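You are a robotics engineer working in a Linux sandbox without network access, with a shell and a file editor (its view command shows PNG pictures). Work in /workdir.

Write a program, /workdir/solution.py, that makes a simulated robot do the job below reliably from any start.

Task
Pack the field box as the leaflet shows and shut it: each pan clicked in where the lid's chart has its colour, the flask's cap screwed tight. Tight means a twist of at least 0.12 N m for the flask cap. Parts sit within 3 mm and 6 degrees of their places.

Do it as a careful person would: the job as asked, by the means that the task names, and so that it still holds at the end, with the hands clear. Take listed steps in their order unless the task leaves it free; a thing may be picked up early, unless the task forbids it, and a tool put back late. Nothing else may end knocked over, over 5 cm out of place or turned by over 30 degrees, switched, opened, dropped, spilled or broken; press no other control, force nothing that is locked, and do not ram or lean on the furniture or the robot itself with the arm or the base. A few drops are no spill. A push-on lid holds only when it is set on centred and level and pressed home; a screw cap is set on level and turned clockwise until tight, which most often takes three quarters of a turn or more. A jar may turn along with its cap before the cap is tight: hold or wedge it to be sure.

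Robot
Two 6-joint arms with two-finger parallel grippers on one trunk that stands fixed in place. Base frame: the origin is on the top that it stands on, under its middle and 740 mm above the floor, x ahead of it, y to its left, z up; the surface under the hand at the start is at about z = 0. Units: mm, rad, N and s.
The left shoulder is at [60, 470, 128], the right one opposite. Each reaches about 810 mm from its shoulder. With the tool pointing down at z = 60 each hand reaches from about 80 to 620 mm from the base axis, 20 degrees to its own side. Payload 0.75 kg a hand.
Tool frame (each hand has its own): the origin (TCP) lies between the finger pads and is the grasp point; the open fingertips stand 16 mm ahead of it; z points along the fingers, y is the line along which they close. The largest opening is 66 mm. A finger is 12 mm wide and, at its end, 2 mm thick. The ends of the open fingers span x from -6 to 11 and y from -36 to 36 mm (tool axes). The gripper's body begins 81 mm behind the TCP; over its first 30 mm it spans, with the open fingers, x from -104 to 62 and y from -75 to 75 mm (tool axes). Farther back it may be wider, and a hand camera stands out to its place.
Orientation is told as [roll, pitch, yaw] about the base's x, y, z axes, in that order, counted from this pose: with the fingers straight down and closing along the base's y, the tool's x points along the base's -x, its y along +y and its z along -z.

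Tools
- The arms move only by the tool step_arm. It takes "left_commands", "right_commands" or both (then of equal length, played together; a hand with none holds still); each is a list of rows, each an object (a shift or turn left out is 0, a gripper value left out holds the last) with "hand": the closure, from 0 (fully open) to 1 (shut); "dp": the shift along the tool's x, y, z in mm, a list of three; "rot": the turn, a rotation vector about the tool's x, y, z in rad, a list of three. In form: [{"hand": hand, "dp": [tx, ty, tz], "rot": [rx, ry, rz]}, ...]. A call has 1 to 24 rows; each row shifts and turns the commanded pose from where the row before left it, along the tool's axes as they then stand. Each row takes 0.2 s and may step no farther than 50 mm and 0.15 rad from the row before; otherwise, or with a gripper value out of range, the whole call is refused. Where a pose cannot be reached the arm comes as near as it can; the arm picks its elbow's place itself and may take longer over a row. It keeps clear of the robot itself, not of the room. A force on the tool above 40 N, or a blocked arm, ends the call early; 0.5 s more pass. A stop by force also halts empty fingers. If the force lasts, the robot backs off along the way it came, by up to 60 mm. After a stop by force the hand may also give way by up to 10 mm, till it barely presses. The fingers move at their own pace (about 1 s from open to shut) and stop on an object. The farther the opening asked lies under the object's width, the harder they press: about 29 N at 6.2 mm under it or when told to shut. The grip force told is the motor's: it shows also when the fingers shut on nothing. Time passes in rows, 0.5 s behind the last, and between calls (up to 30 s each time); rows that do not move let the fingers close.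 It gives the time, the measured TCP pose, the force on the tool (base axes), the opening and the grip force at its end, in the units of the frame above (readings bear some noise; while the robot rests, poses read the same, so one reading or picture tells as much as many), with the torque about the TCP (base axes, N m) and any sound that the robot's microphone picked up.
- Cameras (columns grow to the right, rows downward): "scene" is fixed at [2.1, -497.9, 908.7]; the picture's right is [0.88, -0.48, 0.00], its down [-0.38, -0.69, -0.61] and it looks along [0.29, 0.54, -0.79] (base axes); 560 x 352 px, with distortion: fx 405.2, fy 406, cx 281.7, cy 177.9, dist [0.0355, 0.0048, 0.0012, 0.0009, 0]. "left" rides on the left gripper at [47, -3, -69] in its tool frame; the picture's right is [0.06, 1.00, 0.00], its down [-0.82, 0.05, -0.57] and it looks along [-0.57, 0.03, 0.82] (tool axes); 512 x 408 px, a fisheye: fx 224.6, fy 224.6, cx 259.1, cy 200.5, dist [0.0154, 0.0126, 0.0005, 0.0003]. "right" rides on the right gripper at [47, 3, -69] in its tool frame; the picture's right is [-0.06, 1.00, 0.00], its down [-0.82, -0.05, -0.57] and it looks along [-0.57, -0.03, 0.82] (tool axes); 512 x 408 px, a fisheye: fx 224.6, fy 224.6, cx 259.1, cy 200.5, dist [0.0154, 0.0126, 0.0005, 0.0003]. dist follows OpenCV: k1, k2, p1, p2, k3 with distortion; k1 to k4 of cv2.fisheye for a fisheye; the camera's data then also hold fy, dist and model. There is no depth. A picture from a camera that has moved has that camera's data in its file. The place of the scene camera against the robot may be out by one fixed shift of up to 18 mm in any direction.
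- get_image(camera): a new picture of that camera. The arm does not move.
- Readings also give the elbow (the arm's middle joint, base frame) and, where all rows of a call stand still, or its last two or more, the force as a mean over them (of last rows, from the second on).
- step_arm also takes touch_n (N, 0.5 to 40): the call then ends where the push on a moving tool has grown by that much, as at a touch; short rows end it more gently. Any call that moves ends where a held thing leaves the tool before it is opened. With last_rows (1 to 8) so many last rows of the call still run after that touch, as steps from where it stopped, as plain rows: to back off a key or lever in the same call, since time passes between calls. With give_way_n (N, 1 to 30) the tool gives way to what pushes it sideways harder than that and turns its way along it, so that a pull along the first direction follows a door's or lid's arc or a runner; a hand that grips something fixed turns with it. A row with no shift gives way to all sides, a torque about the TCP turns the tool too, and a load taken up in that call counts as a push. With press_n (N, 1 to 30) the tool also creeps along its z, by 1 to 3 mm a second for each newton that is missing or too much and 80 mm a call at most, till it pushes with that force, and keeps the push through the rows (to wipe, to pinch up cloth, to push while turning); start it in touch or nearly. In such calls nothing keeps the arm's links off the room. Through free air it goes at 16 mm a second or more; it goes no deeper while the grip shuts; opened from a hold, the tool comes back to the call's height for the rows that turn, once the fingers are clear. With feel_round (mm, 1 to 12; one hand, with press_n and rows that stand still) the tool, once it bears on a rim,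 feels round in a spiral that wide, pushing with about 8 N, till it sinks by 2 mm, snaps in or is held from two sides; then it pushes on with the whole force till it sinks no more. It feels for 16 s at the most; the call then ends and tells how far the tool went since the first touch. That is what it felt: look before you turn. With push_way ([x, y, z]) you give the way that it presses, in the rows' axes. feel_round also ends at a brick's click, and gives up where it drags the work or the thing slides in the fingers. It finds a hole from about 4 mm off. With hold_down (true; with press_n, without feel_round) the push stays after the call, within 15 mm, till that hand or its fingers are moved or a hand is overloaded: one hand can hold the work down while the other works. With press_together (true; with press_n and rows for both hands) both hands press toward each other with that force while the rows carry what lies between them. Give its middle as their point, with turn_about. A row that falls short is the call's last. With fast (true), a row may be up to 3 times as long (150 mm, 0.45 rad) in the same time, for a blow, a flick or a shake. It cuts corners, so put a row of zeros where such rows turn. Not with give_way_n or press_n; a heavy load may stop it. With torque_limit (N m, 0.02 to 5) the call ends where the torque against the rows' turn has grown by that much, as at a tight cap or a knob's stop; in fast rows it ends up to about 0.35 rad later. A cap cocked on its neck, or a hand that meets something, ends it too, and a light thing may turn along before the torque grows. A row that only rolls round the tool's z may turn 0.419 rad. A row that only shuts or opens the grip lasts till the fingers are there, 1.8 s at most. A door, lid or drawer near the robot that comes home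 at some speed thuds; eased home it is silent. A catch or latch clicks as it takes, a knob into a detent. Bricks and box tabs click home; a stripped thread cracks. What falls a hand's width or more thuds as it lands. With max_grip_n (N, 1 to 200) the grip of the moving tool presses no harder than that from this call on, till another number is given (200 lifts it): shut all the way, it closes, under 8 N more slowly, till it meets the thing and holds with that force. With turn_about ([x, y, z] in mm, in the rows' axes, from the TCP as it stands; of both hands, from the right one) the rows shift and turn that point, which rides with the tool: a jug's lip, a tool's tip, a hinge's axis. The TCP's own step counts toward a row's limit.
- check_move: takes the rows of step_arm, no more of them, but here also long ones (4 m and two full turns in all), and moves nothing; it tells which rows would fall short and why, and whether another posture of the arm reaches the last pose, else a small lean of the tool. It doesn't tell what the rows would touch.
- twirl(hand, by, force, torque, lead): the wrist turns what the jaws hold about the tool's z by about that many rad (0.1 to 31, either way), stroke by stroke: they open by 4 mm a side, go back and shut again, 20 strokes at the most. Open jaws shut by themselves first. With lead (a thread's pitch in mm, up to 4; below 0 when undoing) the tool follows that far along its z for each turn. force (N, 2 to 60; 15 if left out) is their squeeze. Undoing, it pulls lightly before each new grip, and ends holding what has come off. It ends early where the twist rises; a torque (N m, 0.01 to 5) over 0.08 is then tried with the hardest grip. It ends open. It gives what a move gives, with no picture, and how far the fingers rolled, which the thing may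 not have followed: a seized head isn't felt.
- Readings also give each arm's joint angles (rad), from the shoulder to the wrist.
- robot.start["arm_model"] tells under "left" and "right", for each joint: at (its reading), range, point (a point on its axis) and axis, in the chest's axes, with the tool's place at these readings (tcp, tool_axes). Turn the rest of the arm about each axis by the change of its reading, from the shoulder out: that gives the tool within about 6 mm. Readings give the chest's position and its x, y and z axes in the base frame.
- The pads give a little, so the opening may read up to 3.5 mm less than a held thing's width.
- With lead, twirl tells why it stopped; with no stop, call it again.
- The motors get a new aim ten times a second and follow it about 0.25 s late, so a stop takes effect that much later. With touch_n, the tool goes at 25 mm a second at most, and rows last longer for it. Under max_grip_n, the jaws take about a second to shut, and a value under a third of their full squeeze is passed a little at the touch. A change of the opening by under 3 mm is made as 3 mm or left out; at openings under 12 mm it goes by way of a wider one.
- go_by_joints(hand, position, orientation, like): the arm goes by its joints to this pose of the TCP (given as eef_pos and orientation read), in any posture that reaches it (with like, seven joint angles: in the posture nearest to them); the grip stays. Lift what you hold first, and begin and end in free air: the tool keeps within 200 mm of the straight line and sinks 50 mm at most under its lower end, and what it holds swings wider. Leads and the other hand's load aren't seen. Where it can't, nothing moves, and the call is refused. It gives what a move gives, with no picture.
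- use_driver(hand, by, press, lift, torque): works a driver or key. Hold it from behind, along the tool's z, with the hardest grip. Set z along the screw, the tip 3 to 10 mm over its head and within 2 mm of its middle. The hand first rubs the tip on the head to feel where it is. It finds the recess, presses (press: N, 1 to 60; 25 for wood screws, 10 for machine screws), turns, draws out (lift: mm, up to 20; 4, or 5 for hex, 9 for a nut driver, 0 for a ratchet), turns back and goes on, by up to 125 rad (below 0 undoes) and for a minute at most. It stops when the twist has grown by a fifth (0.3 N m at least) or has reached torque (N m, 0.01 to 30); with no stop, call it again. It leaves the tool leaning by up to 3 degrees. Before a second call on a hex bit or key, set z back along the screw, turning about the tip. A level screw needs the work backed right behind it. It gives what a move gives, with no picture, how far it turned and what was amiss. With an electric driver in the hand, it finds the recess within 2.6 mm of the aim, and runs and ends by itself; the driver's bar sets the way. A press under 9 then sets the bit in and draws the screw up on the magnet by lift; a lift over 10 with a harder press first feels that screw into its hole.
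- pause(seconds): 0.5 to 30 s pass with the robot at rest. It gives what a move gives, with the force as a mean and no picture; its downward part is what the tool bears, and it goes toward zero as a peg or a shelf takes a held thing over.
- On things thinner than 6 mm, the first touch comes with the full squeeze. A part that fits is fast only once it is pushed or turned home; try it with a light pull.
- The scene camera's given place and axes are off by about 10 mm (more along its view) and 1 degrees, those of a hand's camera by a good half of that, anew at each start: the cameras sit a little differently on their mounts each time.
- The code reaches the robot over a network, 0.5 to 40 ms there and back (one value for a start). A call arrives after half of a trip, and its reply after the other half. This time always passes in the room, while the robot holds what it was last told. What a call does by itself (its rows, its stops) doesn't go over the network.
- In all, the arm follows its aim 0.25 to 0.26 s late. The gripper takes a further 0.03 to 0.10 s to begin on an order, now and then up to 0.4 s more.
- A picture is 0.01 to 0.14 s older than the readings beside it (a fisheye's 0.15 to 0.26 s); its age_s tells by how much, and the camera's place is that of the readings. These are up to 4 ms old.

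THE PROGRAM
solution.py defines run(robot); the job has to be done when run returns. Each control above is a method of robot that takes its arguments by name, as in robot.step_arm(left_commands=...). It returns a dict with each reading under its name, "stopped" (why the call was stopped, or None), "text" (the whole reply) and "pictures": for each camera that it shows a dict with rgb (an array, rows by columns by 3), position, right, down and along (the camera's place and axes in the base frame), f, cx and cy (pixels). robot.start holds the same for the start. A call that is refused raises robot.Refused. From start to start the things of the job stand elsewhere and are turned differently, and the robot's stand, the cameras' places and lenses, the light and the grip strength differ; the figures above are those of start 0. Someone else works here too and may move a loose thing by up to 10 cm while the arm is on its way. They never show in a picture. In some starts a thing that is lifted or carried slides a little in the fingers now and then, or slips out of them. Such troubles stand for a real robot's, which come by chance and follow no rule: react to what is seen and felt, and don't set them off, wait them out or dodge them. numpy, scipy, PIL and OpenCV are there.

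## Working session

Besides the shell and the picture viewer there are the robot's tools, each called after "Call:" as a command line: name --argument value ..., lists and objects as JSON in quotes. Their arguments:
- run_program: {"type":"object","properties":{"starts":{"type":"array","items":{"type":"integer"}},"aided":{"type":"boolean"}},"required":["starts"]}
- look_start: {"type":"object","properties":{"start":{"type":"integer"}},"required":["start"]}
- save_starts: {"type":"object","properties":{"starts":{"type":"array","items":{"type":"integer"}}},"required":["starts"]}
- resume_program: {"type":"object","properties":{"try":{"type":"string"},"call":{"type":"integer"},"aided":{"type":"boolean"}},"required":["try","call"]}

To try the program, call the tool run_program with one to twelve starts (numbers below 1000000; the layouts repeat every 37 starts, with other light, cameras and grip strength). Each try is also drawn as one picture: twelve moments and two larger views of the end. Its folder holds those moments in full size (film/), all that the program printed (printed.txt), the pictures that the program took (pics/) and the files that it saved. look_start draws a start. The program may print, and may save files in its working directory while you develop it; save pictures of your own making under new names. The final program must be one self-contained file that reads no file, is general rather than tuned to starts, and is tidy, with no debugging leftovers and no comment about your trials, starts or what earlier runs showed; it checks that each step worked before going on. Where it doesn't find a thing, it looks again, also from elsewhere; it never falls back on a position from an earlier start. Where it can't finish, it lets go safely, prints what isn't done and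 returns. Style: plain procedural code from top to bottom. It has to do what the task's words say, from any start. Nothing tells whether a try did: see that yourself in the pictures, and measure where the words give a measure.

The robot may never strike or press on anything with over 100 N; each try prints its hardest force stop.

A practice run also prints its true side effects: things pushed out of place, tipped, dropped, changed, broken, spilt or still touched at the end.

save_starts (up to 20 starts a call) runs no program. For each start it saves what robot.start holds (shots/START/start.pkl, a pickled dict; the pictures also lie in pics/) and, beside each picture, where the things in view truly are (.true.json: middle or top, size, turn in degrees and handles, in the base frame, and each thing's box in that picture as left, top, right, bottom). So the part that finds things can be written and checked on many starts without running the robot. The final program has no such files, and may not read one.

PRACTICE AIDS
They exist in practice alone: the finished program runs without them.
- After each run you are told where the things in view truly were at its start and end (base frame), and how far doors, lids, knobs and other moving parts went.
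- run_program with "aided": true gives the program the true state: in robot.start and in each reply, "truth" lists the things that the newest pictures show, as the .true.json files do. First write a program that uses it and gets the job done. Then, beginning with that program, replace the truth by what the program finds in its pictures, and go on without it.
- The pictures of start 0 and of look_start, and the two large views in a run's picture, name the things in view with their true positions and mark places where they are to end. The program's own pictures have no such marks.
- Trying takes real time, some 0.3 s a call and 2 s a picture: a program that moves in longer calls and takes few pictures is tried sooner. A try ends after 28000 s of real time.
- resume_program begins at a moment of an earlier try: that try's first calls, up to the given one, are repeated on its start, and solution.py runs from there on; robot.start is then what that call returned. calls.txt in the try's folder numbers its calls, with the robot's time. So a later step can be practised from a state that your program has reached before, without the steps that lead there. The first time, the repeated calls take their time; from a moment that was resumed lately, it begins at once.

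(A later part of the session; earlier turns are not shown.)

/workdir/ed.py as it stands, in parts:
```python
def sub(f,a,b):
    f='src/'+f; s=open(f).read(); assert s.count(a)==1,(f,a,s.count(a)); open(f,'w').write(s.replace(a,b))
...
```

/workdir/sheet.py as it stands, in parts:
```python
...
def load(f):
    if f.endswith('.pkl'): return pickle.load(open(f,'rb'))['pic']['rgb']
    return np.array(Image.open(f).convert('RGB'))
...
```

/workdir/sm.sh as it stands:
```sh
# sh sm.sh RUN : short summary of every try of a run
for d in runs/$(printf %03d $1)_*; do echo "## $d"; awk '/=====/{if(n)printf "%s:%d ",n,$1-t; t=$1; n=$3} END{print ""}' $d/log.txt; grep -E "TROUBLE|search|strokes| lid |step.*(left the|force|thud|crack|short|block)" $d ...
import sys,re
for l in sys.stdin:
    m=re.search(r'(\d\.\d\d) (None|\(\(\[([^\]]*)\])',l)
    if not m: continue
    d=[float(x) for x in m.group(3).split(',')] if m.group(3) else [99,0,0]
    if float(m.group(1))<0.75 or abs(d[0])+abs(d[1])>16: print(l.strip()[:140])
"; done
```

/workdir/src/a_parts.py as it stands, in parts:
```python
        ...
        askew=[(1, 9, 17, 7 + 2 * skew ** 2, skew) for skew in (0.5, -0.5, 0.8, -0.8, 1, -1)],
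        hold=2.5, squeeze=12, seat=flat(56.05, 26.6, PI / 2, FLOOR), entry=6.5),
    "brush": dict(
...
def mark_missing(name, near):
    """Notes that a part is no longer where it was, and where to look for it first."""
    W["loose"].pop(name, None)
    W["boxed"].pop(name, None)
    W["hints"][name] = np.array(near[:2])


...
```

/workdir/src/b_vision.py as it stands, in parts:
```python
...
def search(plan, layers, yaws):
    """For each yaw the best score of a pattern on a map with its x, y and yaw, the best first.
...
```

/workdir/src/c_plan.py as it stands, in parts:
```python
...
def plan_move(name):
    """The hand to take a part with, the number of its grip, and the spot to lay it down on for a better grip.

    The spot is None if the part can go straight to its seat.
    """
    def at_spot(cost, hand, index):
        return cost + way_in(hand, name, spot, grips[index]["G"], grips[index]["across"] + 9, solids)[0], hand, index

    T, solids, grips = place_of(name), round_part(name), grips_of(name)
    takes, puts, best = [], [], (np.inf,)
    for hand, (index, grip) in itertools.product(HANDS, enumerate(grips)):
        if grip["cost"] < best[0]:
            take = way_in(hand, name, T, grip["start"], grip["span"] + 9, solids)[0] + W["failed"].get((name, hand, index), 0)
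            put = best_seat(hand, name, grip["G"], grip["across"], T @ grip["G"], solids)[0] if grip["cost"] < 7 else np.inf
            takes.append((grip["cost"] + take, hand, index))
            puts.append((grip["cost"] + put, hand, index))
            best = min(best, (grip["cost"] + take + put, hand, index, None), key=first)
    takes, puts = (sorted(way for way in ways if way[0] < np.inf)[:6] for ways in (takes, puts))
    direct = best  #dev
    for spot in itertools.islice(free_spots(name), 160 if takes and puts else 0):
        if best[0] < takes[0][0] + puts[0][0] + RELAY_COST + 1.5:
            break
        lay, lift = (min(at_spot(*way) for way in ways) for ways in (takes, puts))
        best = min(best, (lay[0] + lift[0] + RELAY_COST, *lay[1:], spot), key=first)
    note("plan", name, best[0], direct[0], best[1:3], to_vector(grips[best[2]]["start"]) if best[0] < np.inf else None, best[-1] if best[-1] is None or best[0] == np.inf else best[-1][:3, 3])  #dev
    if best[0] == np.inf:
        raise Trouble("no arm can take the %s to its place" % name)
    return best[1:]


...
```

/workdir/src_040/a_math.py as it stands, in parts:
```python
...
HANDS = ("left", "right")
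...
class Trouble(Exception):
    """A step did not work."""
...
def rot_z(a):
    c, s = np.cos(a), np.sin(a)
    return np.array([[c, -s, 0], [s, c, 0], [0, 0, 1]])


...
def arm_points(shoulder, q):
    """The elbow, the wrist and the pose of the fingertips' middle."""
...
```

Call:
resume_program --try "runs/040_start13" --call 592 --aided true

```text
start 13: the program ran to its end; ended at 863 s after 28 calls; force stops 0; side effects: none; picture: runs/043_start13/film.png
truly, at the start (base frame, mm): field box middle [291.0, 44.0, 16.0], turned 162.0 degrees; white gouache tube middle [384.0, 227.0, 12.0], turned -87.0 degrees; water flask middle [344.0, -185.0, 18.0], turned -95.0 degrees; pocket sponge middle [330.0, -335.0, 15.0], turned -90.0 degrees; pink eraser middle [384.0, 282.0, 12.0], turned 0.0 degrees; pocket brush middle [167.0, -245.0, 18.0], turned -95.0 degrees; mixing insert middle [242.0, -252.0, 10.0], turned -95.0 degrees; lemon pan middle [113.0, 295.0, 7.0], turned 137.0 degrees; tangerine pan middle [300.0, 282.0, 11.0], turned -86.0 degrees; vermilion pan middle [210.0, 232.0, 11.0], turned 179.0 degrees; opera pan middle [384.0, 338.0, 11.0], turned -96.0 degrees; mauve pan middle [300.0, 394.0, 11.0], turned -84.0 degrees; azure pan middle [300.0, 226.0, 11.0], turned -89.0 degrees; lagoon pan middle [216.0, 394.0, 11.0], turned -94.0 degrees; leaf green pan middle [300.0, 338.0, 11.0], turned -82.0 degrees; earth brown pan middle [384.0, 394.0, 11.0], turned -87.0 degrees
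truly, at the end (base frame, mm): field box middle [293.0, 45.0, 16.0], turned 161.0 degrees; white gouache tube middle [230.0, 37.0, 13.0], turned 161.0 degrees; water flask middle [181.0, 38.0, 19.0], turned 70.0 degrees; pocket sponge middle [199.0, 90.0, 16.0], turned -19.0 degrees; pink eraser middle [384.0, 282.0, 12.0], turned 0.0 degrees; pocket brush middle [167.0, -245.0, 18.0], turned -95.0 degrees; mixing insert middle [242.0, -252.0, 10.0], turned -95.0 degrees; lemon pan middle [375.0, -25.0, 12.0], turned 161.0 degrees; tangerine pan middle [349.0, -16.0, 12.0], turned 161.0 degrees; vermilion pan middle [324.0, -7.0, 12.0], turned 161.0 degrees; opera pan middle [298.0, 1.0, 12.0], turned 161.0 degrees; mauve pan middle [272.0, 10.0, 12.0], turned 161.0 degrees; azure pan middle [391.0, 23.0, 12.0], turned -18.0 degrees; lagoon pan middle [365.0, 31.0, 12.0], turned 161.0 degrees; leaf green pan middle [339.0, 40.0, 12.0], turned 161.0 degrees; earth brown pan middle [314.0, 49.0, 12.0], turned 162.0 degrees
```

```bash
cd /workdir; grep -E "closed|held|after|TROU|hover" runs/043_start13/log.txt | cut -c1-200
```

```text
 840.0 closed 17.90 5.90
 852.1 held 1.00 [-1.26 -0.54 -2.54 -0.4  -0.01 -0.99]
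 854.6 held 1.00 [-0.57 -0.26 -1.3  -0.21  0.14 -0.11]
 854.6 hover [-0.    0.96  9.92  0.08  0.17  0.16] [-1.69  0.72  4.06] ([232.0, 36.0, 26.0], 160.0, 5, [17.0, 35.0], array([54.75, 28.37, 26.  ]))
 859.1 held 0.97 [ 0.04 -0.11  0.06  0.13  0.   -0.03]
 859.1 hover [ 0.14  0.3  -0.5   0.23  0.19 -0.09] [-1.73  0.83  4.  ] ([231.0, 36.0, 16.0], 160.0, 5, [7.0, 25.0], array([55.69, 28.69, 16.  ]))
 863.3 after tube 0.90 [ 1.02 -0.86 -0.82  0.21 -0.39 -0.54] ([230.0, 37.0, 13.0], 161.0, 5, [4.0, 22.0], array([56.96, 28.07, 13.  ]))
```

```bash
cd /workdir; cat > tmp/e.py <<'EOF'
from ed import *
sub('a_parts.py','hold=2.5, squeeze=12,','hold=2.5, squeeze=5,')
sub('c_plan.py','''    if best[0] == np.inf:
        raise Trouble("no arm can take''','''    if best[0] == np.inf:
        mark_missing(name, T[:3, 3])
        raise Trouble("no arm can take''')
EOF
python3 tmp/e.py; sh mk.sh
```

```text
(no output)
```

Call:
run_program --starts '[2,17,4,27]' --aided true

```text
start 2: the program ran to its end; ended at 912 s after 677 calls; force stops 0; side effects: none; picture: runs/044_start2/film.png
truly, at the start (base frame, mm): field box middle [310.0, 81.0, 16.0], turned -93.0 degrees; white gouache tube middle [434.0, 277.0, 12.0], turned -87.0 degrees; water flask middle [410.0, -139.0, 18.0], turned -84.0 degrees; pocket sponge middle [424.0, -288.0, 15.0], turned -79.0 degrees; pink eraser middle [434.0, 332.0, 12.0], turned 0.0 degrees; pocket brush middle [247.0, -230.0, 18.0], turned -84.0 degrees; mixing insert middle [322.0, -222.0, 10.0], turned -84.0 degrees; lemon pan middle [165.0, 390.0, 7.0], turned 3.0 degrees; tangerine pan middle [350.0, 332.0, 11.0], turned -86.0 degrees; vermilion pan middle [175.0, 303.0, 7.0], turned 5.0 degrees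; opera pan middle [434.0, 388.0, 11.0], turned -96.0 degrees; mauve pan middle [350.0, 444.0, 11.0], turned -84.0 degrees; azure pan middle [350.0, 276.0, 11.0], turned -89.0 degrees; lagoon pan middle [266.0, 444.0, 11.0], turned -94.0 degrees; leaf green pan middle [350.0, 388.0, 11.0], turned -82.0 degrees; earth brown pan middle [434.0, 444.0, 11.0], turned -87.0 degrees
truly, at the end (base frame, mm): field box middle [312.0, 78.0, 16.0], turned -93.0 degrees; white gouache tube middle [334.0, 21.0, 13.0], turned -94.0 degrees; water flask middle [349.0, -28.0, 19.0], turned 176.0 degrees; pocket sponge middle [294.0, -25.0, 16.0], turned -93.0 degrees; pink eraser middle [254.0, -3.0, 13.0], turned -93.0 degrees; pocket brush middle [262.0, 125.0, 15.0], turned -93.0 degrees; mixing insert middle [330.0, 124.0, 24.0], turned -93.0 degrees; lemon pan middle [357.0, 176.0, 12.0], turned -93.0 degrees; tangerine pan middle [356.0, 149.0, 12.0], turned -93.0 degrees; vermilion pan middle [354.0, 122.0, 12.0], turned 88.0 degrees; opera pan middle [353.0, 95.0, 12.0], turned -93.0 degrees; mauve pan middle [351.0, 68.0, 12.0], turned -93.0 degrees; azure pan middle [307.0, 178.0, 12.0], turned -93.0 degrees; lagoon pan middle [306.0, 151.0, 12.0], turned -93.0 degrees; leaf green pan middle [304.0, 124.0, 12.0], turned -93.0 degrees; earth brown pan middle [303.0, 97.0, 12.0], turned -93.0 degrees
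The box is packed and shut.

start 17: the program ran to its end; ended at 895 s after 674 calls; force stops 0; side effects: none; picture: runs/044_start17/film.png
truly, at the start (base frame, mm): field box middle [302.0, 25.0, 16.0], turned -91.0 degrees; white gouache tube middle [434.0, 227.0, 12.0], turned -87.0 degrees; water flask middle [427.0, -185.0, 18.0], turned -88.0 degrees; pocket sponge middle [432.0, -335.0, 15.0], turned -83.0 degrees; pink eraser middle [434.0, 282.0, 12.0], turned 0.0 degrees; pocket brush middle [259.0, -266.0, 18.0], turned -88.0 degrees; mixing insert middle [335.0, -264.0, 10.0], turned -88.0 degrees; lemon pan middle [115.0, 351.0, 7.0], turned 70.0 degrees; tangerine pan middle [350.0, 282.0, 11.0], turned -86.0 degrees; vermilion pan middle [169.0, 263.0, 7.0], turned -17.0 degrees; opera pan middle [434.0, 338.0, 11.0], turned -96.0 degrees; mauve pan middle [350.0, 394.0, 11.0], turned -84.0 degrees; azure pan middle [350.0, 226.0, 11.0], turned -89.0 degrees; lagoon pan middle [266.0, 394.0, 11.0], turned -94.0 degrees; leaf green pan middle [350.0, 338.0, 11.0], turned -82.0 degrees; earth brown pan middle [434.0, 394.0, 11.0], turned -87.0 degrees
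truly, at the end (base frame, mm): field box middle [305.0, 25.0, 16.0], turned -90.0 degrees; white gouache tube middle [333.0, -31.0, 13.0], turned -91.0 degrees; water flask middle [347.0, -79.0, 19.0], turned 179.0 degrees; pocket sponge middle [292.0, -80.0, 16.0], turned -90.0 degrees; pink eraser middle [251.0, -60.0, 13.0], turned -90.0 degrees; pocket brush middle [253.0, 71.0, 15.0], turned -90.0 degrees; mixing insert middle [320.0, 70.0, 24.0], turned -90.0 degrees; lemon pan middle [346.0, 125.0, 12.0], turned 90.0 degrees; tangerine pan middle [345.0, 98.0, 12.0], turned -90.0 degrees; vermilion pan middle [345.0, 71.0, 12.0], turned -90.0 degrees; opera pan middle [345.0, 44.0, 12.0], turned -90.0 degrees; mauve pan middle [345.0, 17.0, 12.0], turned -90.0 degrees; azure pan middle [296.0, 125.0, 12.0], turned -90.0 degrees; lagoon pan middle [295.0, 98.0, 12.0], turned -90.0 degrees; leaf green pan middle [295.0, 71.0, 12.0], turned -90.0 degrees; earth brown pan middle [295.0, 44.0, 12.0], turned -90.0 degrees
The box is packed and shut.

start 4: the program ran to its end; ended at 1086 s after 754 calls; force stops 0; side effects: none; picture: runs/044_start4/film.png
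truly, at the start (base frame, mm): field box middle [247.0, 43.0, 16.0], turned 18.0 degrees; white gouache tube middle [384.0, 227.0, 12.0], turned -87.0 degrees; water flask middle [360.0, -196.0, 18.0], turned -85.0 degrees; pocket sponge middle [372.0, -346.0, 15.0], turned -80.0 degrees; pink eraser middle [384.0, 282.0, 12.0], turned 0.0 degrees; pocket brush middle [196.0, -285.0, 18.0], turned -85.0 degrees; mixing insert middle [271.0, -279.0, 10.0], turned -85.0 degrees; lemon pan middle [205.0, 298.0, 11.0], turned -37.0 degrees; tangerine pan middle [300.0, 282.0, 11.0], turned -86.0 degrees; vermilion pan middle [114.0, 319.0, 7.0], turned 29.0 degrees; opera pan middle [384.0, 338.0, 11.0], turned -96.0 degrees; mauve pan middle [300.0, 394.0, 11.0], turned -84.0 degrees; azure pan middle [300.0, 226.0, 11.0], turned -89.0 degrees; lagoon pan middle [216.0, 394.0, 11.0], turned -94.0 degrees; leaf green pan middle [300.0, 338.0, 11.0], turned -82.0 degrees; earth brown pan middle [384.0, 394.0, 11.0], turned -87.0 degrees
truly, at the end (base frame, mm): field box middle [249.0, 43.0, 16.0], turned 19.0 degrees; white gouache tube middle [295.0, 86.0, 13.0], turned 18.0 degrees; water flask middle [334.0, 116.0, 19.0], turned -73.0 degrees; pocket sponge middle [352.0, 64.0, 16.0], turned 19.0 degrees; pink eraser middle [346.0, 20.0, 13.0], turned 19.0 degrees; pocket brush middle [223.0, -22.0, 16.0], turned 19.0 degrees; mixing insert middle [200.0, 41.0, 24.0], turned 19.0 degrees; lemon pan middle [142.0, 48.0, 12.0], turned -161.0 degrees; tangerine pan middle [167.0, 57.0, 12.0], turned -161.0 degrees; vermilion pan middle [193.0, 66.0, 12.0], turned -161.0 degrees; opera pan middle [218.0, 74.0, 12.0], turned -161.0 degrees; mauve pan middle [244.0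, 83.0, 12.0], turned -161.0 degrees; azure pan middle [158.0, 1.0, 12.0], turned -162.0 degrees; lagoon pan middle [183.0, 10.0, 12.0], turned -161.0 degrees; leaf green pan middle [209.0, 18.0, 12.0], turned -161.0 degrees; earth brown pan middle [234.0, 27.0, 12.0], turned -161.0 degrees
The box is packed and shut.

start 27: the program ran to its end; ended at 981 s after 687 calls; force stops 0; side effects: none; picture: runs/044_start27/film.png
truly, at the start (base frame, mm): field box middle [217.0, -28.0, 16.0], turned -3.0 degrees; white gouache tube middle [384.0, 227.0, 12.0], turned -87.0 degrees; water flask middle [350.0, -183.0, 18.0], turned -81.0 degrees; pocket sponge middle [374.0, -331.0, 15.0], turned -76.0 degrees; pink eraser middle [384.0, 282.0, 12.0], turned 0.0 degrees; pocket brush middle [194.0, -284.0, 18.0], turned -81.0 degrees; mixing insert middle [269.0, -272.0, 10.0], turned -81.0 degrees; lemon pan middle [125.0, 275.0, 7.0], turned -7.0 degrees; tangerine pan middle [300.0, 282.0, 11.0], turned -86.0 degrees; vermilion pan middle [128.0, 352.0, 7.0], turned 76.0 degrees; opera pan middle [384.0, 338.0, 11.0], turned -96.0 degrees; mauve pan middle [300.0, 394.0, 11.0], turned -84.0 degrees; azure pan middle [300.0, 226.0, 11.0], turned -89.0 degrees; lagoon pan middle [216.0, 394.0, 11.0], turned -94.0 degrees; leaf green pan middle [300.0, 338.0, 11.0], turned -82.0 degrees; earth brown pan middle [384.0, 394.0, 11.0], turned -87.0 degrees
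truly, at the end (base frame, mm): field box middle [219.0, -28.0, 16.0], turned -1.0 degrees; white gouache tube middle [276.0, -1.0, 13.0], turned -2.0 degrees; water flask middle [324.0, 13.0, 19.0], turned -92.0 degrees; pocket sponge middle [324.0, -42.0, 16.0], turned -1.0 degrees; pink eraser middle [304.0, -82.0, 13.0], turned -1.0 degrees; pocket brush middle [174.0, -80.0, 15.0], turned -1.0 degrees; mixing insert middle [174.0, -13.0, 24.0], turned -1.0 degrees; lemon pan middle [120.0, 13.0, 12.0], turned -1.0 degrees; tangerine pan middle [147.0, 13.0, 12.0], turned 180.0 degrees; vermilion pan middle [174.0, 13.0, 12.0], turned 180.0 degrees; opera pan middle [201.0, 12.0, 12.0], turned 179.0 degrees; mauve pan middle [228.0, 12.0, 12.0], turned 179.0 degrees; azure pan middle [119.0, -37.0, 12.0], turned 178.0 degrees; lagoon pan middle [146.0, -37.0, 12.0], turned -1.0 degrees; leaf green pan middle [173.0, -37.0, 12.0], turned 179.0 degrees; earth brown pan middle [200.0, -38.0, 12.0], turned 179.0 degrees
The box is packed and shut.
```

```bash
cd /workdir; sh sm.sh 44
```

```text
## runs/044_start17
lemon:58 tangerine:30 vermilion:31 opera:37 mauve:32 azure:32 lagoon:31 leaf:29 earth:35 black:37 flask:44 cap:195 sponge:36 tube:43 brush:47 eraser:41 insert:45 
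 494.3 strokes ((5.487387871658734), 'right', (0.17453292519943295)) [520. 510. 500. 490. 480. 470. 460. 450. 440. 430. 420. 410.]
 889.1 lid 1.50 ['heard: click']
## runs/044_start2
lemon:67 tangerine:30 vermilion:41 opera:44 mauve:33 azure:31 lagoon:31 leaf:30 earth:36 black:30 flask:50 cap:182 sponge:48 tube:48 brush:36 eraser:43 insert:42 
 507.8 strokes ((5.490648964234514), 'right', (0.17453292519943295)) [520. 510. 500. 490. 480. 470. 460. 450. 440. 430. 420. 410.]
 905.9 lid 0.08 ['heard: click']
## runs/044_start27
lemon:59 tangerine:39 vermilion:47 opera:37 mauve:39 azure:51 lagoon:37 leaf:39 earth:33 black:61 flask:36 cap:184 sponge:39 tube:46 brush:36 eraser:59 insert:43 
 579.6 strokes ((5.4734494174882835), 'left', (0.0)) [300. 290. 280. 270. 260. 250. 240. 230. 220. 210. 200. 190.]
 974.8 lid 0.51 ['heard: click']
152.8 seen vermilion pan 0.88 (([ -8.71, -60.74, -0.2 ]), (0.0)) ([117.0, 288.0, 7.0], 76.0, 0, [0.0, 13.0], ([-116.4 , 310.33, 7. ]))
## runs/044_start4
lemon:67 tangerine:45 vermilion:84 opera:35 mauve:35 azure:44 lagoon:43 leaf:41 earth:37 black:43 flask:47 cap:245 sponge:45 tube:50 brush:37 eraser:54 insert:38 
 651.5 strokes ((4.848734349928512), 'left', (0.17453292519943295)) [300. 290. 280. 270. 260. 250. 240. 230. 220. 210. 200. 190. 180. 170.]
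1076.7 lid 0.06 ['heard: click']
166.7 seen vermilion pan 0.63 (([ 0.44, 2.12, -0.42]), (0.0)) ([114.0, 319.0, 7.0], 29.0, 0, [0.0, 13.0], ([-36.84, 304.59, 7. ]))
361.2 seen lagoon pan 0.94 (([-20.06, -48.95, -1.23]), (0.0)) ([195.0, 346.0, 11.0], -94.0, 0, [4.0, 17.0], ([ 47.59, 304.07, 11. ]))
```

View /workdir/runs/044_start2/film.png

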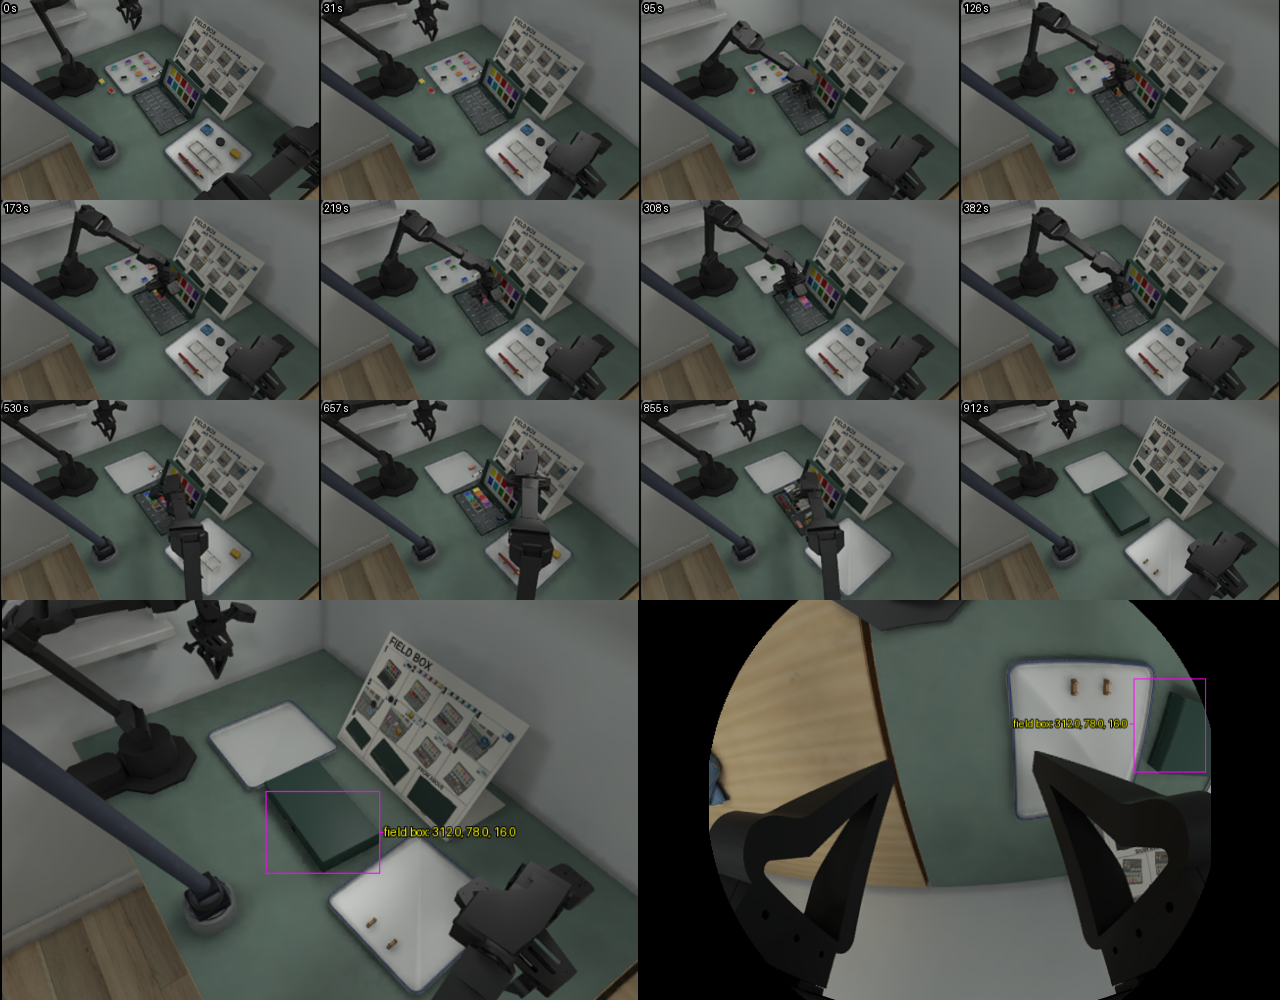

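```bash
cd /workdir; for s in 2 17 27 4; do grep -E " plan (lemon|vermilion)|step.*body" runs/044_start$s/log.txt | cut -c1-150; grep "  turn" runs/044_start$s/log.txt | awk '{printf "%s ", $5}' | tail -c 60; echo; grep " cap " runs/044_start$s/log.txt | tail -1 | cut -c1-120; done
```

```text
  37.4 plan lemon pan 13.37 13.37 ('left', 41) [-0.   -2.8   6.3  -1.85 -1.85 -0.62] None
 135.6 plan vermilion pan 0.35 0.35 ('left', 0) [ 0.    3.5   6.    2.22 -2.22 -0.  ] None
.04 -0.02 0.06 0.04 0.03 0.03 0.03 0.04 0.04 0.20 0.20 0.26 
 648.0 cap 1.00 [-0.08  0.35  2.88 -0.08 -0.19 -0.  ] [310.64  77.35   4.66] ([349.0, -28.0, 19.0], 176.0, 0, [5.0, 32.0
  36.9 plan lemon pan 5.08 5.08 ('left', 22) [ 0.    3.03  6.25  1.93 -1.93  0.52] None
 126.1 plan vermilion pan 0.37 0.37 ('left', 1) [-0.   -3.5   6.    2.22  2.22  0.  ] None
.06 -0.01 0.00 0.07 0.03 0.02 0.01 0.05 0.16 0.15 0.20 0.25 
 633.9 cap 0.95 [-0.18  0.5   1.92 -0.15  0.03 -0.  ] [297.05  27.17   4.71] ([347.0, -79.0, 19.0], 179.0, 0, [5.0, 32.0
  42.8 plan lemon pan 0.70 0.70 ('left', 3) [-0.   -3.45  6.09 -2.13 -2.13 -0.19] None
 141.5 plan vermilion pan 6.86 6.86 ('left', 22) [ 0.    3.03  6.25  1.93 -1.93  0.52] None
 152.8 plan vermilion pan 0.42 0.42 ('left', 0) [ 0.    3.5   6.    2.22 -2.22 -0.  ] None
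0.02 0.03 0.06 0.06 0.01 0.02 0.04 0.03 0.03 0.08 0.15 0.22 
 711.4 cap 0.81 [ 1.38 -1.16  1.75 -0.08  0.06  0.  ] [218.7  -33.     6.25] ([323.0, 12.0, 19.0], -92.0, 0, [5.0, 32.0]
  41.0 plan lemon pan 3.87 3.87 ('left', 18) [ 3.45  0.    6.09 -0.   -2.97 -0.  ] None
 154.1 plan vermilion pan 10.86 17.20 ('left', 19) [-3.45  0.    6.09  3.13 -0.    0.27] [270. -60.   0.]
 192.4 plan vermilion pan 0.39 0.39 ('right', 0) [ 0.    3.5   6.    2.22 -2.22 -0.  ] None
0.05 0.05 0.07 0.03 0.04 0.10 0.05 0.11 0.15 0.18 0.21 0.26 
 811.6 cap 0.88 [-0.06 -0.46  1.26 -0.1   0.    0.  ] [249.36  43.52   0.33] ([334.0, 116.0, 19.0], -73.0, 0, [5.0, 32.0
```

```bash
cd /workdir; cat > tmp/capz.py <<'EOF'
import re,glob,sys
for d in sorted(sum((glob.glob('runs/%03d_*'%int(r)) for r in sys.argv[1:]),[])):
    L=open(d+'/log.txt').read().splitlines()
    z=[re.search(r' cap (\S+) \[([^\]]*)\]',l) for l in L if re.match(r'\s*[\d.]+ cap ',l)]
    t=[l.split() for l in L if '  turn' in l]
    if not t: continue
    y=[float(x[3]) for x in t]; tw=[float(x[4]) for x in t]
    tot=10+sum((a-b) if a>b else 10 for a,b in zip(y,y[1:]))
    hov=[re.search(r'hover \[([^\]]*)\]',l).group(1).split()[2] for l in L[[i for i,l in enumerate(L) if '===== cap' in l][0]:[i for i,l in enumerate(L) if 'strokes' in l][0]] if ' hover' in l]
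    print(d[5:],'turn',tot,'hover',hov,'z',[m.group(2).split()[2] for m in z],'tw',tw[-5:])
EOF
python3 tmp/capz.py 34 35 36 38 39 40 44
```

```text
034_start9 turn 540.0 hover ['8.6', '8.23', '12.83', '2.2'] z ['1.27', '0.46', '0.33', '0.39', '0.38', '0.33', '0.22', '0.28', '0.25', '0.31', '0.6'] tw [0.09, 0.12, 0.24, 0.25, 0.29]
035_start29 turn 540.0 hover ['9.61', '1.49'] z ['1.7', '0.95', '1.26', '1.', '1.15', '0.93', '1.88'] tw [0.05, 0.06, 0.14, 0.19, 0.22]
036_start11 turn 540.0 hover ['8.69', '0.87'] z ['1.27', '1.21', '0.85', '1.04', '1.17', '1.08', '1.32'] tw [0.06, 0.06, 0.17, 0.2, 0.27]
036_start28 turn 555.0 hover ['11.43', '1.62'] z ['2.27', '1.5', '0.18', '1.97', '1.64', '1.69', '1.51', '1.59', '1.48', '1.47', '1.47', '1.62', '1.56', '2.15'] tw [0.16, 0.17, 0.26, 0.25, 0.36]
038_start11 turn 540.0 hover ['7.49', '0.92'] z ['1.05', '0.64', '0.86', '0.7', '0.66', '1.74'] tw [0.05, 0.11, 0.18, 0.21, 0.27]
038_start25 turn 540.0 hover ['5.95', '1.06'] z ['1.08', '1.25', '1.44', '1.14', '1.12', '1.89'] tw [0.04, 0.06, 0.11, 0.13, 0.25]
038_start7 turn 540.0 hover ['8.78', '5.68', '9.35', '2.37'] z ['1.72', '1.59', '1.58', '1.33', '1.33', '1.44', '1.49', '1.42', '1.44'] tw [0.13, 0.14, 0.23, 0.27, 0.29]
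040_start13 turn 550.0 hover ['10.74', '4.89', '9.01', '1.11'] z ['0.5', '1.47', '1.3', '1.38', '1.44', '1.45', '1.25'] tw [0.06, 0.13, 0.09, 0.2, 0.26]
040_start30 turn 540.0 hover ['9.11', '7.73', '9.3', '8.44', '9.79', '1.94'] z ['0.36', '0.17', '0.31', '0.29', '0.22', '0.34', '1.06'] tw [0.04, 0.08, 0.18, 0.18, 0.23]
044_start17 turn 535.0 hover ['12.8', '6.36', '12.4', '6.07', '11.61', '1.02'] z ['1.43', '1.13', '1.4', '1.24', '0.95', '1.04', '1.92'] tw [0.05, 0.16, 0.15, 0.2, 0.25]
044_start2 turn 540.0 hover ['15.39', '2.02'] z ['1.89', '1.87', '1.6', '1.67', '1.5', '1.59', '2.88'] tw [0.04, 0.04, 0.2, 0.2, 0.26]
044_start27 turn 535.0 hover ['11.35', '3.04'] z ['1.47', '1.54', '1.3', '1.34', '1.33', '1.64', '1.75'] tw [0.03, 0.03, 0.08, 0.15, 0.22]
044_start4 turn 540.0 hover ['9.49', '7.9', '15.12', '8.18', '17.39', '8.36', '11.5', '1.8'] z ['1.4', '0.76', '1.15', '0.85', '1.', '0.88', '1.26'] tw [0.11, 0.15, 0.18, 0.21, 0.26]
```

```bash
cd /workdir; for s in 17 4; do awk '/===== cap/{f=1} /strokes/{f=0} f' runs/044_start$s/log.txt | grep -E "settle|lower|hover|held" | tail -n +5 | sed -e 's/array//g; s/  */ /g' | cut -c1-130; echo; done
```

```text
 454.8 settle [ 0.21 0.44 16.14 0.3 0.21 -0.17] [-0.3 -1.9 -5.45] [ 2.56 12.3 7.53]
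 455.7 settle [ 0.28 0.18 -1.31 -0. -0.25 0.1 ] [-0.76 -2.32 -6.85] [ 2.27 12.04 6.66]
 465.1 held 0.94 [-0.1 0.21 0.05 0.2 0.23 0.08]
 466.5 settle [ 4.01 -0.97 5.6 0. -0.25 -0.36] [ -1.71 -13.73 -5.99] [ 2.1 14. 7.28]
 467.4 settle [-0.05 -1.87 0.08 -0.89 0.56 0.23] [ -1.02 -13.61 -5.99] [ 2.54 14.07 7.28]
 468.4 settle [-0.47 -0.06 1.09 -0.56 0.7 -0.04] [ -1.02 -13.61 -4.21] [ 2.54 14.07 7.28]
 468.4 held 0.97 [-0. -0.12 0.13 -0.5 1.44 0.6 ]
 468.4 hover [-1.84 -0.05 12.8 -0.01 2.11 0.6 ] [0.13 3.41 0.58] None
 468.4 settle [-0.93 -1.59 2.3 -1.82 1.08 0.6 ] [ -1.02 -13.61 -4.21] [ 2.54 14.07 7.28]
 469.5 settle [ 0.01 0.72 -0.15 0.17 -0.04 0.31] [ -1.02 -13.68 -4.33] [ 2.54 14.12 7.21]
 470.4 settle [-0.01 -1.37 0.79 -0.5 0.1 0.03] [ -1.02 -13.68 -2.34] [ 2.54 14.12 7.21]
 471.4 settle [-0.24 -1.26 -0.79 -0.5 0.23 -0.09] [ -1.02 -14.09 -2.34] [ 2.54 13.86 7.21]
 472.3 settle [-0.22 0.46 0. -0.09 0.25 -0.2 ] [ -1.02 -14.09 -1.44] [ 2.54 13.86 7.21]
 473.4 lower [ 1.07 1.15 4.71 -0.06 0.16 0.05] [-0.01 -0.92 0.89]
 474.6 lower [ 0.83 1.13 4.13 -0.14 0.27 -0.12] [-1.66 -3.04 6.09]
 475.5 held 0.93 [ 0.04 -0.18 0.32 -0.99 -0.17 -0.34]
 475.5 hover [ 2.9 -0.46 6.36 -0.95 0. -0.56] [0.07 3.59 0.32] None
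 476.6 held 0.97 [-0.15 -0.05 -0.04 0.58 -0.24 -0.15]
 476.6 hover [ 2.35 -0.17 12.4 -0.47 -0.07 -0.69] [0.21 3.64 0.32] None
 476.6 settle [ 1.35 1.91 1.9 -0.18 -0.44 -0.69] [ -1.02 -14.09 -1.44] [ 2.54 13.86 7.21]
 477.7 settle [-0.36 2.35 2.26 -0.03 -0.03 -0.17] [ -2.55 -12.12 -1.44] [ 3.5 15.09 7.21]
 478.7 settle [-1.4 0.28 -1.9 -0.85 0.6 -0.06] [ -3.64 -14.38 -0.37] [ 4.18 13.68 7.21]
 479.6 settle [ 1.27 -0.47 0.14 -0.43 0.36 -0. ] [ -2.38 -13.86 -0.37] [ 3.39 13.35 7.21]
 480.5 settle [ 0.45 -0.04 0.16 -0.38 0.46 -0. ] [ -1.55 -13.86 -0.37] [ 3.91 13.35 7.21]
 481.6 lower [ 0.72 1.77 6.86 0.08 -0.1 0.08] [ 3.2 4.6 -0.22]
 482.8 lower [ 1.03 0.07 4.11 -0.63 0.05 0.07] [-2.27 -3.07 3.87]
 483.9 lower [ 1.28 0.32 4.49 0.45 -0.48 -0.08] [2.42 3.23 6.49]
 484.8 held 0.90 [ 0.24 0.22 -0.28 0.15 0.13 0.28]
 484.8 hover [ 1.54 -1.04 6.07 0.08 -0.71 0.29] [-0.02 3.43 0.59] None
 486.0 held 0.97 [-0.11 -0.17 0.36 -0.75 -0.31 -0.23]
 486.0 hover [ 2.32 -1.91 11.61 -0.76 -0.74 0.02] [0.08 3.59 0.28] None
 486.0 settle [ 2.84 0.98 1.11 0.24 -1.03 0.02] [ -1.55 -13.86 -0.37] [ 3.91 13.35 7.21]
 487.1 settle [ 0.06 -0.47 -0.36 -0.24 -0.27 -0.04] [ -1.55 -14.14 -0.37] [ 3.91 13.18 7.21]
 488.3 lower [-0.25 -0.86 4.43 -0.63 0.09 -0.05] [-3.13 -4.96 1.8 ]
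 489.4 lower [ 1.19 -0.17 0.64 -0.63 0.08 -0.07] [-2.9 -4.61 5.19]
 490.3 held 0.93 [-0.1 0.26 -0.47 1.21 0.28 -0.3 ]
 490.3 hover [ 0.2 -1.05 1.02 1.15 0.59 -0.34] [0.17 3.35 0.69] None

 594.0 settle [-0.6 -0.5 -0.1 0.03 -0.02 -0.08] [ 0.19 5.98 -7.17] [ 3.08 11.97 6.35]
 602.9 held 0.73 [ 1.27 -0.01 -0.11 -0.22 -0.16 0.09]
 604.3 settle [ 3.67 -1.11 0.48 -0.3 -0.01 -0.19] [ -2.92 6.6 -20.69] [2.1 9.26 9.18]
 605.2 settle [ 1.23 -1.25 -0.24 -0.53 0.34 -0.19] [ -1.93 6.6 -20.69] [2.72 9.26 9.18]
 606.1 settle [0.36 1.65 4.53 0.14 0.47 0.26] [ -1.93 6.6 -15.34] [2.72 9.26 9.18]
 607.1 settle [ 0.76 -0.61 -2.4 -1.05 0.45 -0.15] [ -1.93 2.53 -10.09] [2.72 6.72 9.18]
 607.1 held 0.89 [-0.27 0.11 -0.61 0.37 0.54 -0.45]
 607.1 hover [-0.34 -1.82 9.49 -0.02 1.75 -0.43] [-3.89 -0.11 3.24] None
 607.1 settle [ 1.15 -1.45 -1.01 -1.34 1.12 -0.43] [ -1.93 2.53 -10.09] [2.72 6.72 9.18]
 608.2 settle [ 0.98 -1.43 -8.55 -0.86 0.18 0.01] [-1.34 -4.48 -6.69] [ 3.09 11.1 11.3 ]
 609.2 settle [ 1.23 -1.1 -4.32 -0.49 0.34 -0.12] [-1.34 -7.73 -5.64] [ 3.09 13.14 11.3 ]
 610.1 settle [ 0.52 -1.17 -3.72 -0.5 0.58 -0.05] [ -1.34 -10.43 -4.76] [ 3.09 14.82 11.3 ]
 611.0 settle [1.29 2.15 3.01 0.68 0.52 0.07] [ -1.34 -10. -2.74] [ 3.09 14.55 11.3 ]
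 612.0 settle [-0.52 0.95 1.21 -0.14 -0.04 0.09] [-2.09 -8.98 -3.68] [ 2.62 15.18 11.3 ]
 612.9 settle [ 0.12 -1.46 -1.83 -0.58 -0.09 -0.27] [-2.09 -7.64 -8.46] [ 2.62 16.02 11.3 ]
 614.0 lower [ 0.9 -0.9 6.68 -0.54 0.11 0.03] [ -4.5 -10.19 3.09]
 615.2 lower [ 1.6 -0.22 7.1 -0.27 0.15 -0. ] [-3.85 -7.52 8.94]
 616.1 held 0.85 [-0. -0.05 0.03 -0.17 -0.37 0.14]
 616.1 hover [ 0.3 -1.09 7.9 -0.26 -0.03 -0.03] [-3.87 -0.07 3.23] None
 617.3 held 0.70 [-0.01 -0.04 -0.06 -0.08 -0.09 0.19]
 617.3 hover [ 0.6 0.17 15.12 0.04 -0.26 0.17] [-3.86 -0.02 3.3 ] None
 617.3 settle [ 0.28 0.57 4.62 0.22 -0.14 0.17] [-2.09 -7.64 -8.46] [ 2.62 16.02 11.3 ]
 618.5 settle [-0.06 0.62 2.11 0.09 -0.03 0.17] [-2.09 -6.48 -8.46] [ 2.62 16.75 11.3 ]
 619.6 lower [ 0.16 0.93 7.18 -0.16 0.2 0.12] [-1.5 -3.88 0.29]
 620.7 lower [ 0.13 0.86 6.96 -0.3 0.32 -0.1 ] [-1.96 -4.65 3.06]
 621.9 lower [ 0.31 1.19 7.11 0.24 -0.19 -0.27] [3.83 9.74 2.59]
 623.0 lower [ 0.47 1.27 6.93 0.4 -0.11 -0.09] [-0.64 -1.81 5.81]
 623.9 held 0.93 [-0.07 0.04 -0.02 0.05 0.7 -0.24]
 623.9 hover [ 1.18 0.58 8.18 0.16 0.42 -0.38] [-3.82 -0.08 3.27] None
 625.3 held 0.67 [ 0.06 0.04 0.03 0.03 -0.43 0.31]
 625.3 hover [ 1.69 1.21 17.39 0.55 -0.37 0.02] [-3.86 -0.1 3.27] None
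 625.3 settle [0.19 2.08 6.89 0.64 0.18 0.02] [-2.09 -6.48 -8.46] [ 2.62 16.75 11.3 ]
 626.6 settle [ 0.53 -0.57 1.99 -0.35 0.21 -0.05] [-2.09 -5.71 -7.39] [ 2.62 17.23 11.3 ]
 627.6 settle [ 0.3 0.66 -1.44 -0.57 0.56 -0.1 ] [ -2.09 -11.27 1.92] [ 2.62 13.76 11.3 ]
 628.5 settle [ 0.5 0.01 -2.08 -0.04 0.21 -0.11] [ -2.09 -13.33 3.4 ] [ 2.62 15.05 12.22]
 629.4 settle [-1.07 0.11 2.66 0.32 0.26 0.34] [-2.09 -9.24 -1.31] [ 2.62 12.49 12.22]
 630.4 settle [ 0.43 2.28 2.23 1. -0.02 0.07] [-2.09 -7.75 -2.43] [ 2.62 13.41 12.22]
 631.3 settle [ 0.55 0.83 0.79 0.58 -0.14 0.1 ] [-2.09 -6.8 -3.95] [ 2.62 14.01 12.22]
 632.4 lower [-0.32 -0.5 7.25 0.23 0.32 -0.14] [-1.28 -3.3 0.82]
 633.5 lower [ 0.19 0.22 7.15 0.27 0.29 -0.08] [-4.11 -8.97 3.95]
 634.7 lower [ 0.4 1.38 6.97 0.43 0.29 -0.04] [-4.47 -9.06 5.71]
 635.6 held 0.93 [-0.05 -0.04 0.19 0.07 0.16 -0.08]
 635.6 hover [ 0.92 0.67 8.36 0.42 0.34 -0.23] [-3.82 -0.05 3.07] None
 636.9 held 0.81 [-0. -0. 0.07 -0.01 0.03 0.42]
 636.9 hover [ 0.85 1.46 11.5 0.53 0.61 0.24] [-3.82 -0.02 2.99] None
 636.9 settle [-0.56 1.57 1. -0.12 0.8 0.24] [-2.09 -6.8 -3.95] [ 2.62 14.01 12.22]
 638.1 settle [-0.6 -1.87 -2.12 -0.44 0.36 0.28] [-2.09 -6.82 -5.71] [ 2.62 14.03 11.13]
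 639.0 settle [-0.79 -1.42 -0.71 -0.22 0.44 0.01] [-2.09 -6.82 -5.71] [ 2.62 14.03 11.13]
 640.0 settle [ 1.75 1.15 0.16 0.55 -0.15 -0.32] [-2.09 -6.82 -5.71] [ 2.62 14.03 11.13]
 640.9 settle [-0.4 -0.88 -0.89 -0.06 0.28 -0.05] [-2.09 -6.82 -6.69] [ 2.62 14.03 11.13]
 641.9 settle [0.2 0.46 0.95 0.31 0.25 0.15] [-2.09 -6.82 -4.63] [ 2.62 14.03 11.13]
 643.0 lower [ 0.16 -0.03 6.53 0.16 0.51 -0.22] [-2.34 -6.1 -0.44]
 644.1 lower [ 0.9 0.42 5.55 0.36 0.47 -0.24] [-0.38 -1.38 2.49]
 645.2 lower [ 0.84 -0.43 0.56 -0.5 -0.2 -0.33] [-2.6 -6.4 1.18]
 646.4 lower [ 0.9 -0.18 0.47 -0.39 -0.08 -0.26] [-0.95 -2.28 6.07]
 647.3 held 0.93 [ 0.04 -0.08 -0.07 -0.19 -0.18 -0.12]
 647.3 hover [-0.21 -1.87 1.8 -0.41 0.04 -0.26] [-3.85 0.04 3.07] None
```

```bash
cd /workdir; cat mot.py; cat > tmp/sagfit.py <<'EOF'
exec(open('dev.py').read())
import pickle,glob
def motion(d):
    f=open(d+'/motion.pkl','rb'); R=[]
    try:
        while 1: R.append(pickle.load(f))
    except EOFError: return R
def grav(q):
    e,w,T=arm_points(np.zeros(3),q); u=rot_z(q[0])[:,0]
    h=T[:3,3]-T[:3,2]*120
    return np.array([e@u,(w-e)@u,(h-w)@u])/300
for d in sorted(glob.glob('runs/044_*')+glob.glob('runs/040_start30')+glob.glob('runs/038_start7')):
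    R=[r for r in motion(d) if not r['stopped'] and not set(r['who'])&{'lower','bear','relax','turn_cap','push_lid'}]
    for hand in HANDS:
        S=[r for r in R if r['hand']==hand]
        out=[]
        for j in (0,1,2):
            X=[];y=[];cur=[];t=[]
            for r in S:
                prev=r['aims'][-2] if len(r['aims'])>1 else r['q0']
                went=r['q1'][j]-r['q0'][j]
                if abs(went)<0.003: continue
                if len(r['aims'])>1:
                    dd=np.diff(r['aims'][:,j]); dd=dd[abs(dd)>1e-4]
                    if not len(dd) or abs(dd[-1])<0.004 or (np.sign(dd[-3:])!=np.sign(dd[-1])).any(): continue
                    s=np.sign(dd[-1])
                else: s=np.sign(went)
                g=grav(r['q1']); X.append(np.r_[1,s,g,s*(g@[1,1,1] if j==1 else g@[0,1,1])]); y.append((r['aims'][-1][j]-r['q1'][j])*1e3); cur.append((r['sag'][j]+s*r['play'][j])*1e3); t.append(r['t0'])
            X,y,cur=map(np.array,(X,y,cur))
            c=np.linalg.lstsq(X,y,rcond=None)[0]; e=y-X@c
            out.append('j%d n%d learn %.1f fit %.1f ac %.2f %s'%(j+1,len(y),(y-cur).std(),e.std(),np.corrcoef(e[1:],e[:-1])[0,1],np.round(c,0)))
        print(d[5:],hand,'\n   '.join(['']+out[1:]))
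EOF
python3 tmp/sagfit.py
```

```text
exec(open('dev.py').read())
def motion(run,k=0):
    R=[]
    for f in sorted(glob.glob("runs/%03d_*/motion.pkl"%run))[k:k+1]:
        f=open(f,'rb')
        while True:
            try: R.append(pickle.load(f))
            except EOFError: break
    return R
038_start7 left 
   j2 n179 learn 7.7 fit 4.5 ac 0.33 [ 22.   4. -16. -24. -27.   5.]
   j3 n161 learn 8.8 fit 7.5 ac 0.23 [ -6.  23.  -4.   9. -17. -19.]
038_start7 right 
   j2 n58 learn 9.2 fit 3.9 ac 0.37 [ 13.   4. -17. -10. -26.   6.]
   j3 n56 learn 11.4 fit 6.3 ac 0.02 [-39.  21.  17.  32.  27. -15.]
040_start30 left 
   j2 n181 learn 10.6 fit 5.1 ac 0.51 [ 35.   3. -23. -42.  20.   7.]
   j3 n170 learn 9.3 fit 10.2 ac 0.60 [ -46.   19.   12.   51. -101.  -16.]
040_start30 right 
   j2 n83 learn 12.3 fit 6.6 ac 0.03 [ 14.   8. -22. -15.  -0.   3.]
   j3 n84 learn 11.9 fit 8.7 ac 0.08 [  8.  11.   1. -11. -23.  -5.]
044_start17 left 
   j2 n154 learn 8.2 fit 4.6 ac 0.37 [ 15.   6. -16. -18.  22.   5.]
   j3 n139 learn 9.2 fit 7.5 ac 0.36 [-15.   9.   5.  13. -29.  -3.]
044_start17 right 
   j2 n80 learn 10.2 fit 6.4 ac 0.35 [ 22.   1. -19. -31. -31.   8.]
   j3 n83 learn 12.9 fit 9.9 ac 0.19 [-16.  27.   6.  19.   5. -21.]
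044_start2 left 
   j2 n157 learn 8.8 fit 4.8 ac 0.45 [ 17.   0. -18. -21.  -5.   9.]
   j3 n138 learn 7.6 fit 5.9 ac 0.24 [ 14.   5.   6. -16.  14.   1.]
044_start2 right 
   j2 n75 learn 9.2 fit 6.1 ac 0.67 [  5.   1. -15.  -7.  65.   8.]
   j3 n75 learn 10.7 fit 8.6 ac 0.31 [  34.   23.   -8.  -36. -123.  -17.]
044_start27 left 
   j2 n153 learn 10.5 fit 4.3 ac 0.38 [  8.   2. -20. -15.  17.   7.]
   j3 n150 learn 9.2 fit 7.5 ac 0.24 [ -3.  20.   3.  -0. 131. -14.]
044_start27 right 
   j2 n69 learn 7.0 fit 2.8 ac 0.28 [   1.    4.  -14.    6. -122.    7.]
   j3 n65 learn 5.3 fit 3.6 ac 0.11 [  2.  12.   8. -14. 340.  -5.]
044_start4 left 
   j2 n168 learn 7.7 fit 5.0 ac 0.69 [ -9.   3. -13.   8.  39.   6.]
   j3 n158 learn 6.1 fit 5.1 ac 0.44 [  7.  15.   4. -10. -17. -11.]
044_start4 right 
   j2 n86 learn 8.9 fit 3.5 ac 0.20 [ 18.   4. -15. -12.  10.   6.]
   j3 n89 learn 9.8 fit 7.1 ac 0.28 [ -5.  23.   5.  -3.  -2. -17.]
```

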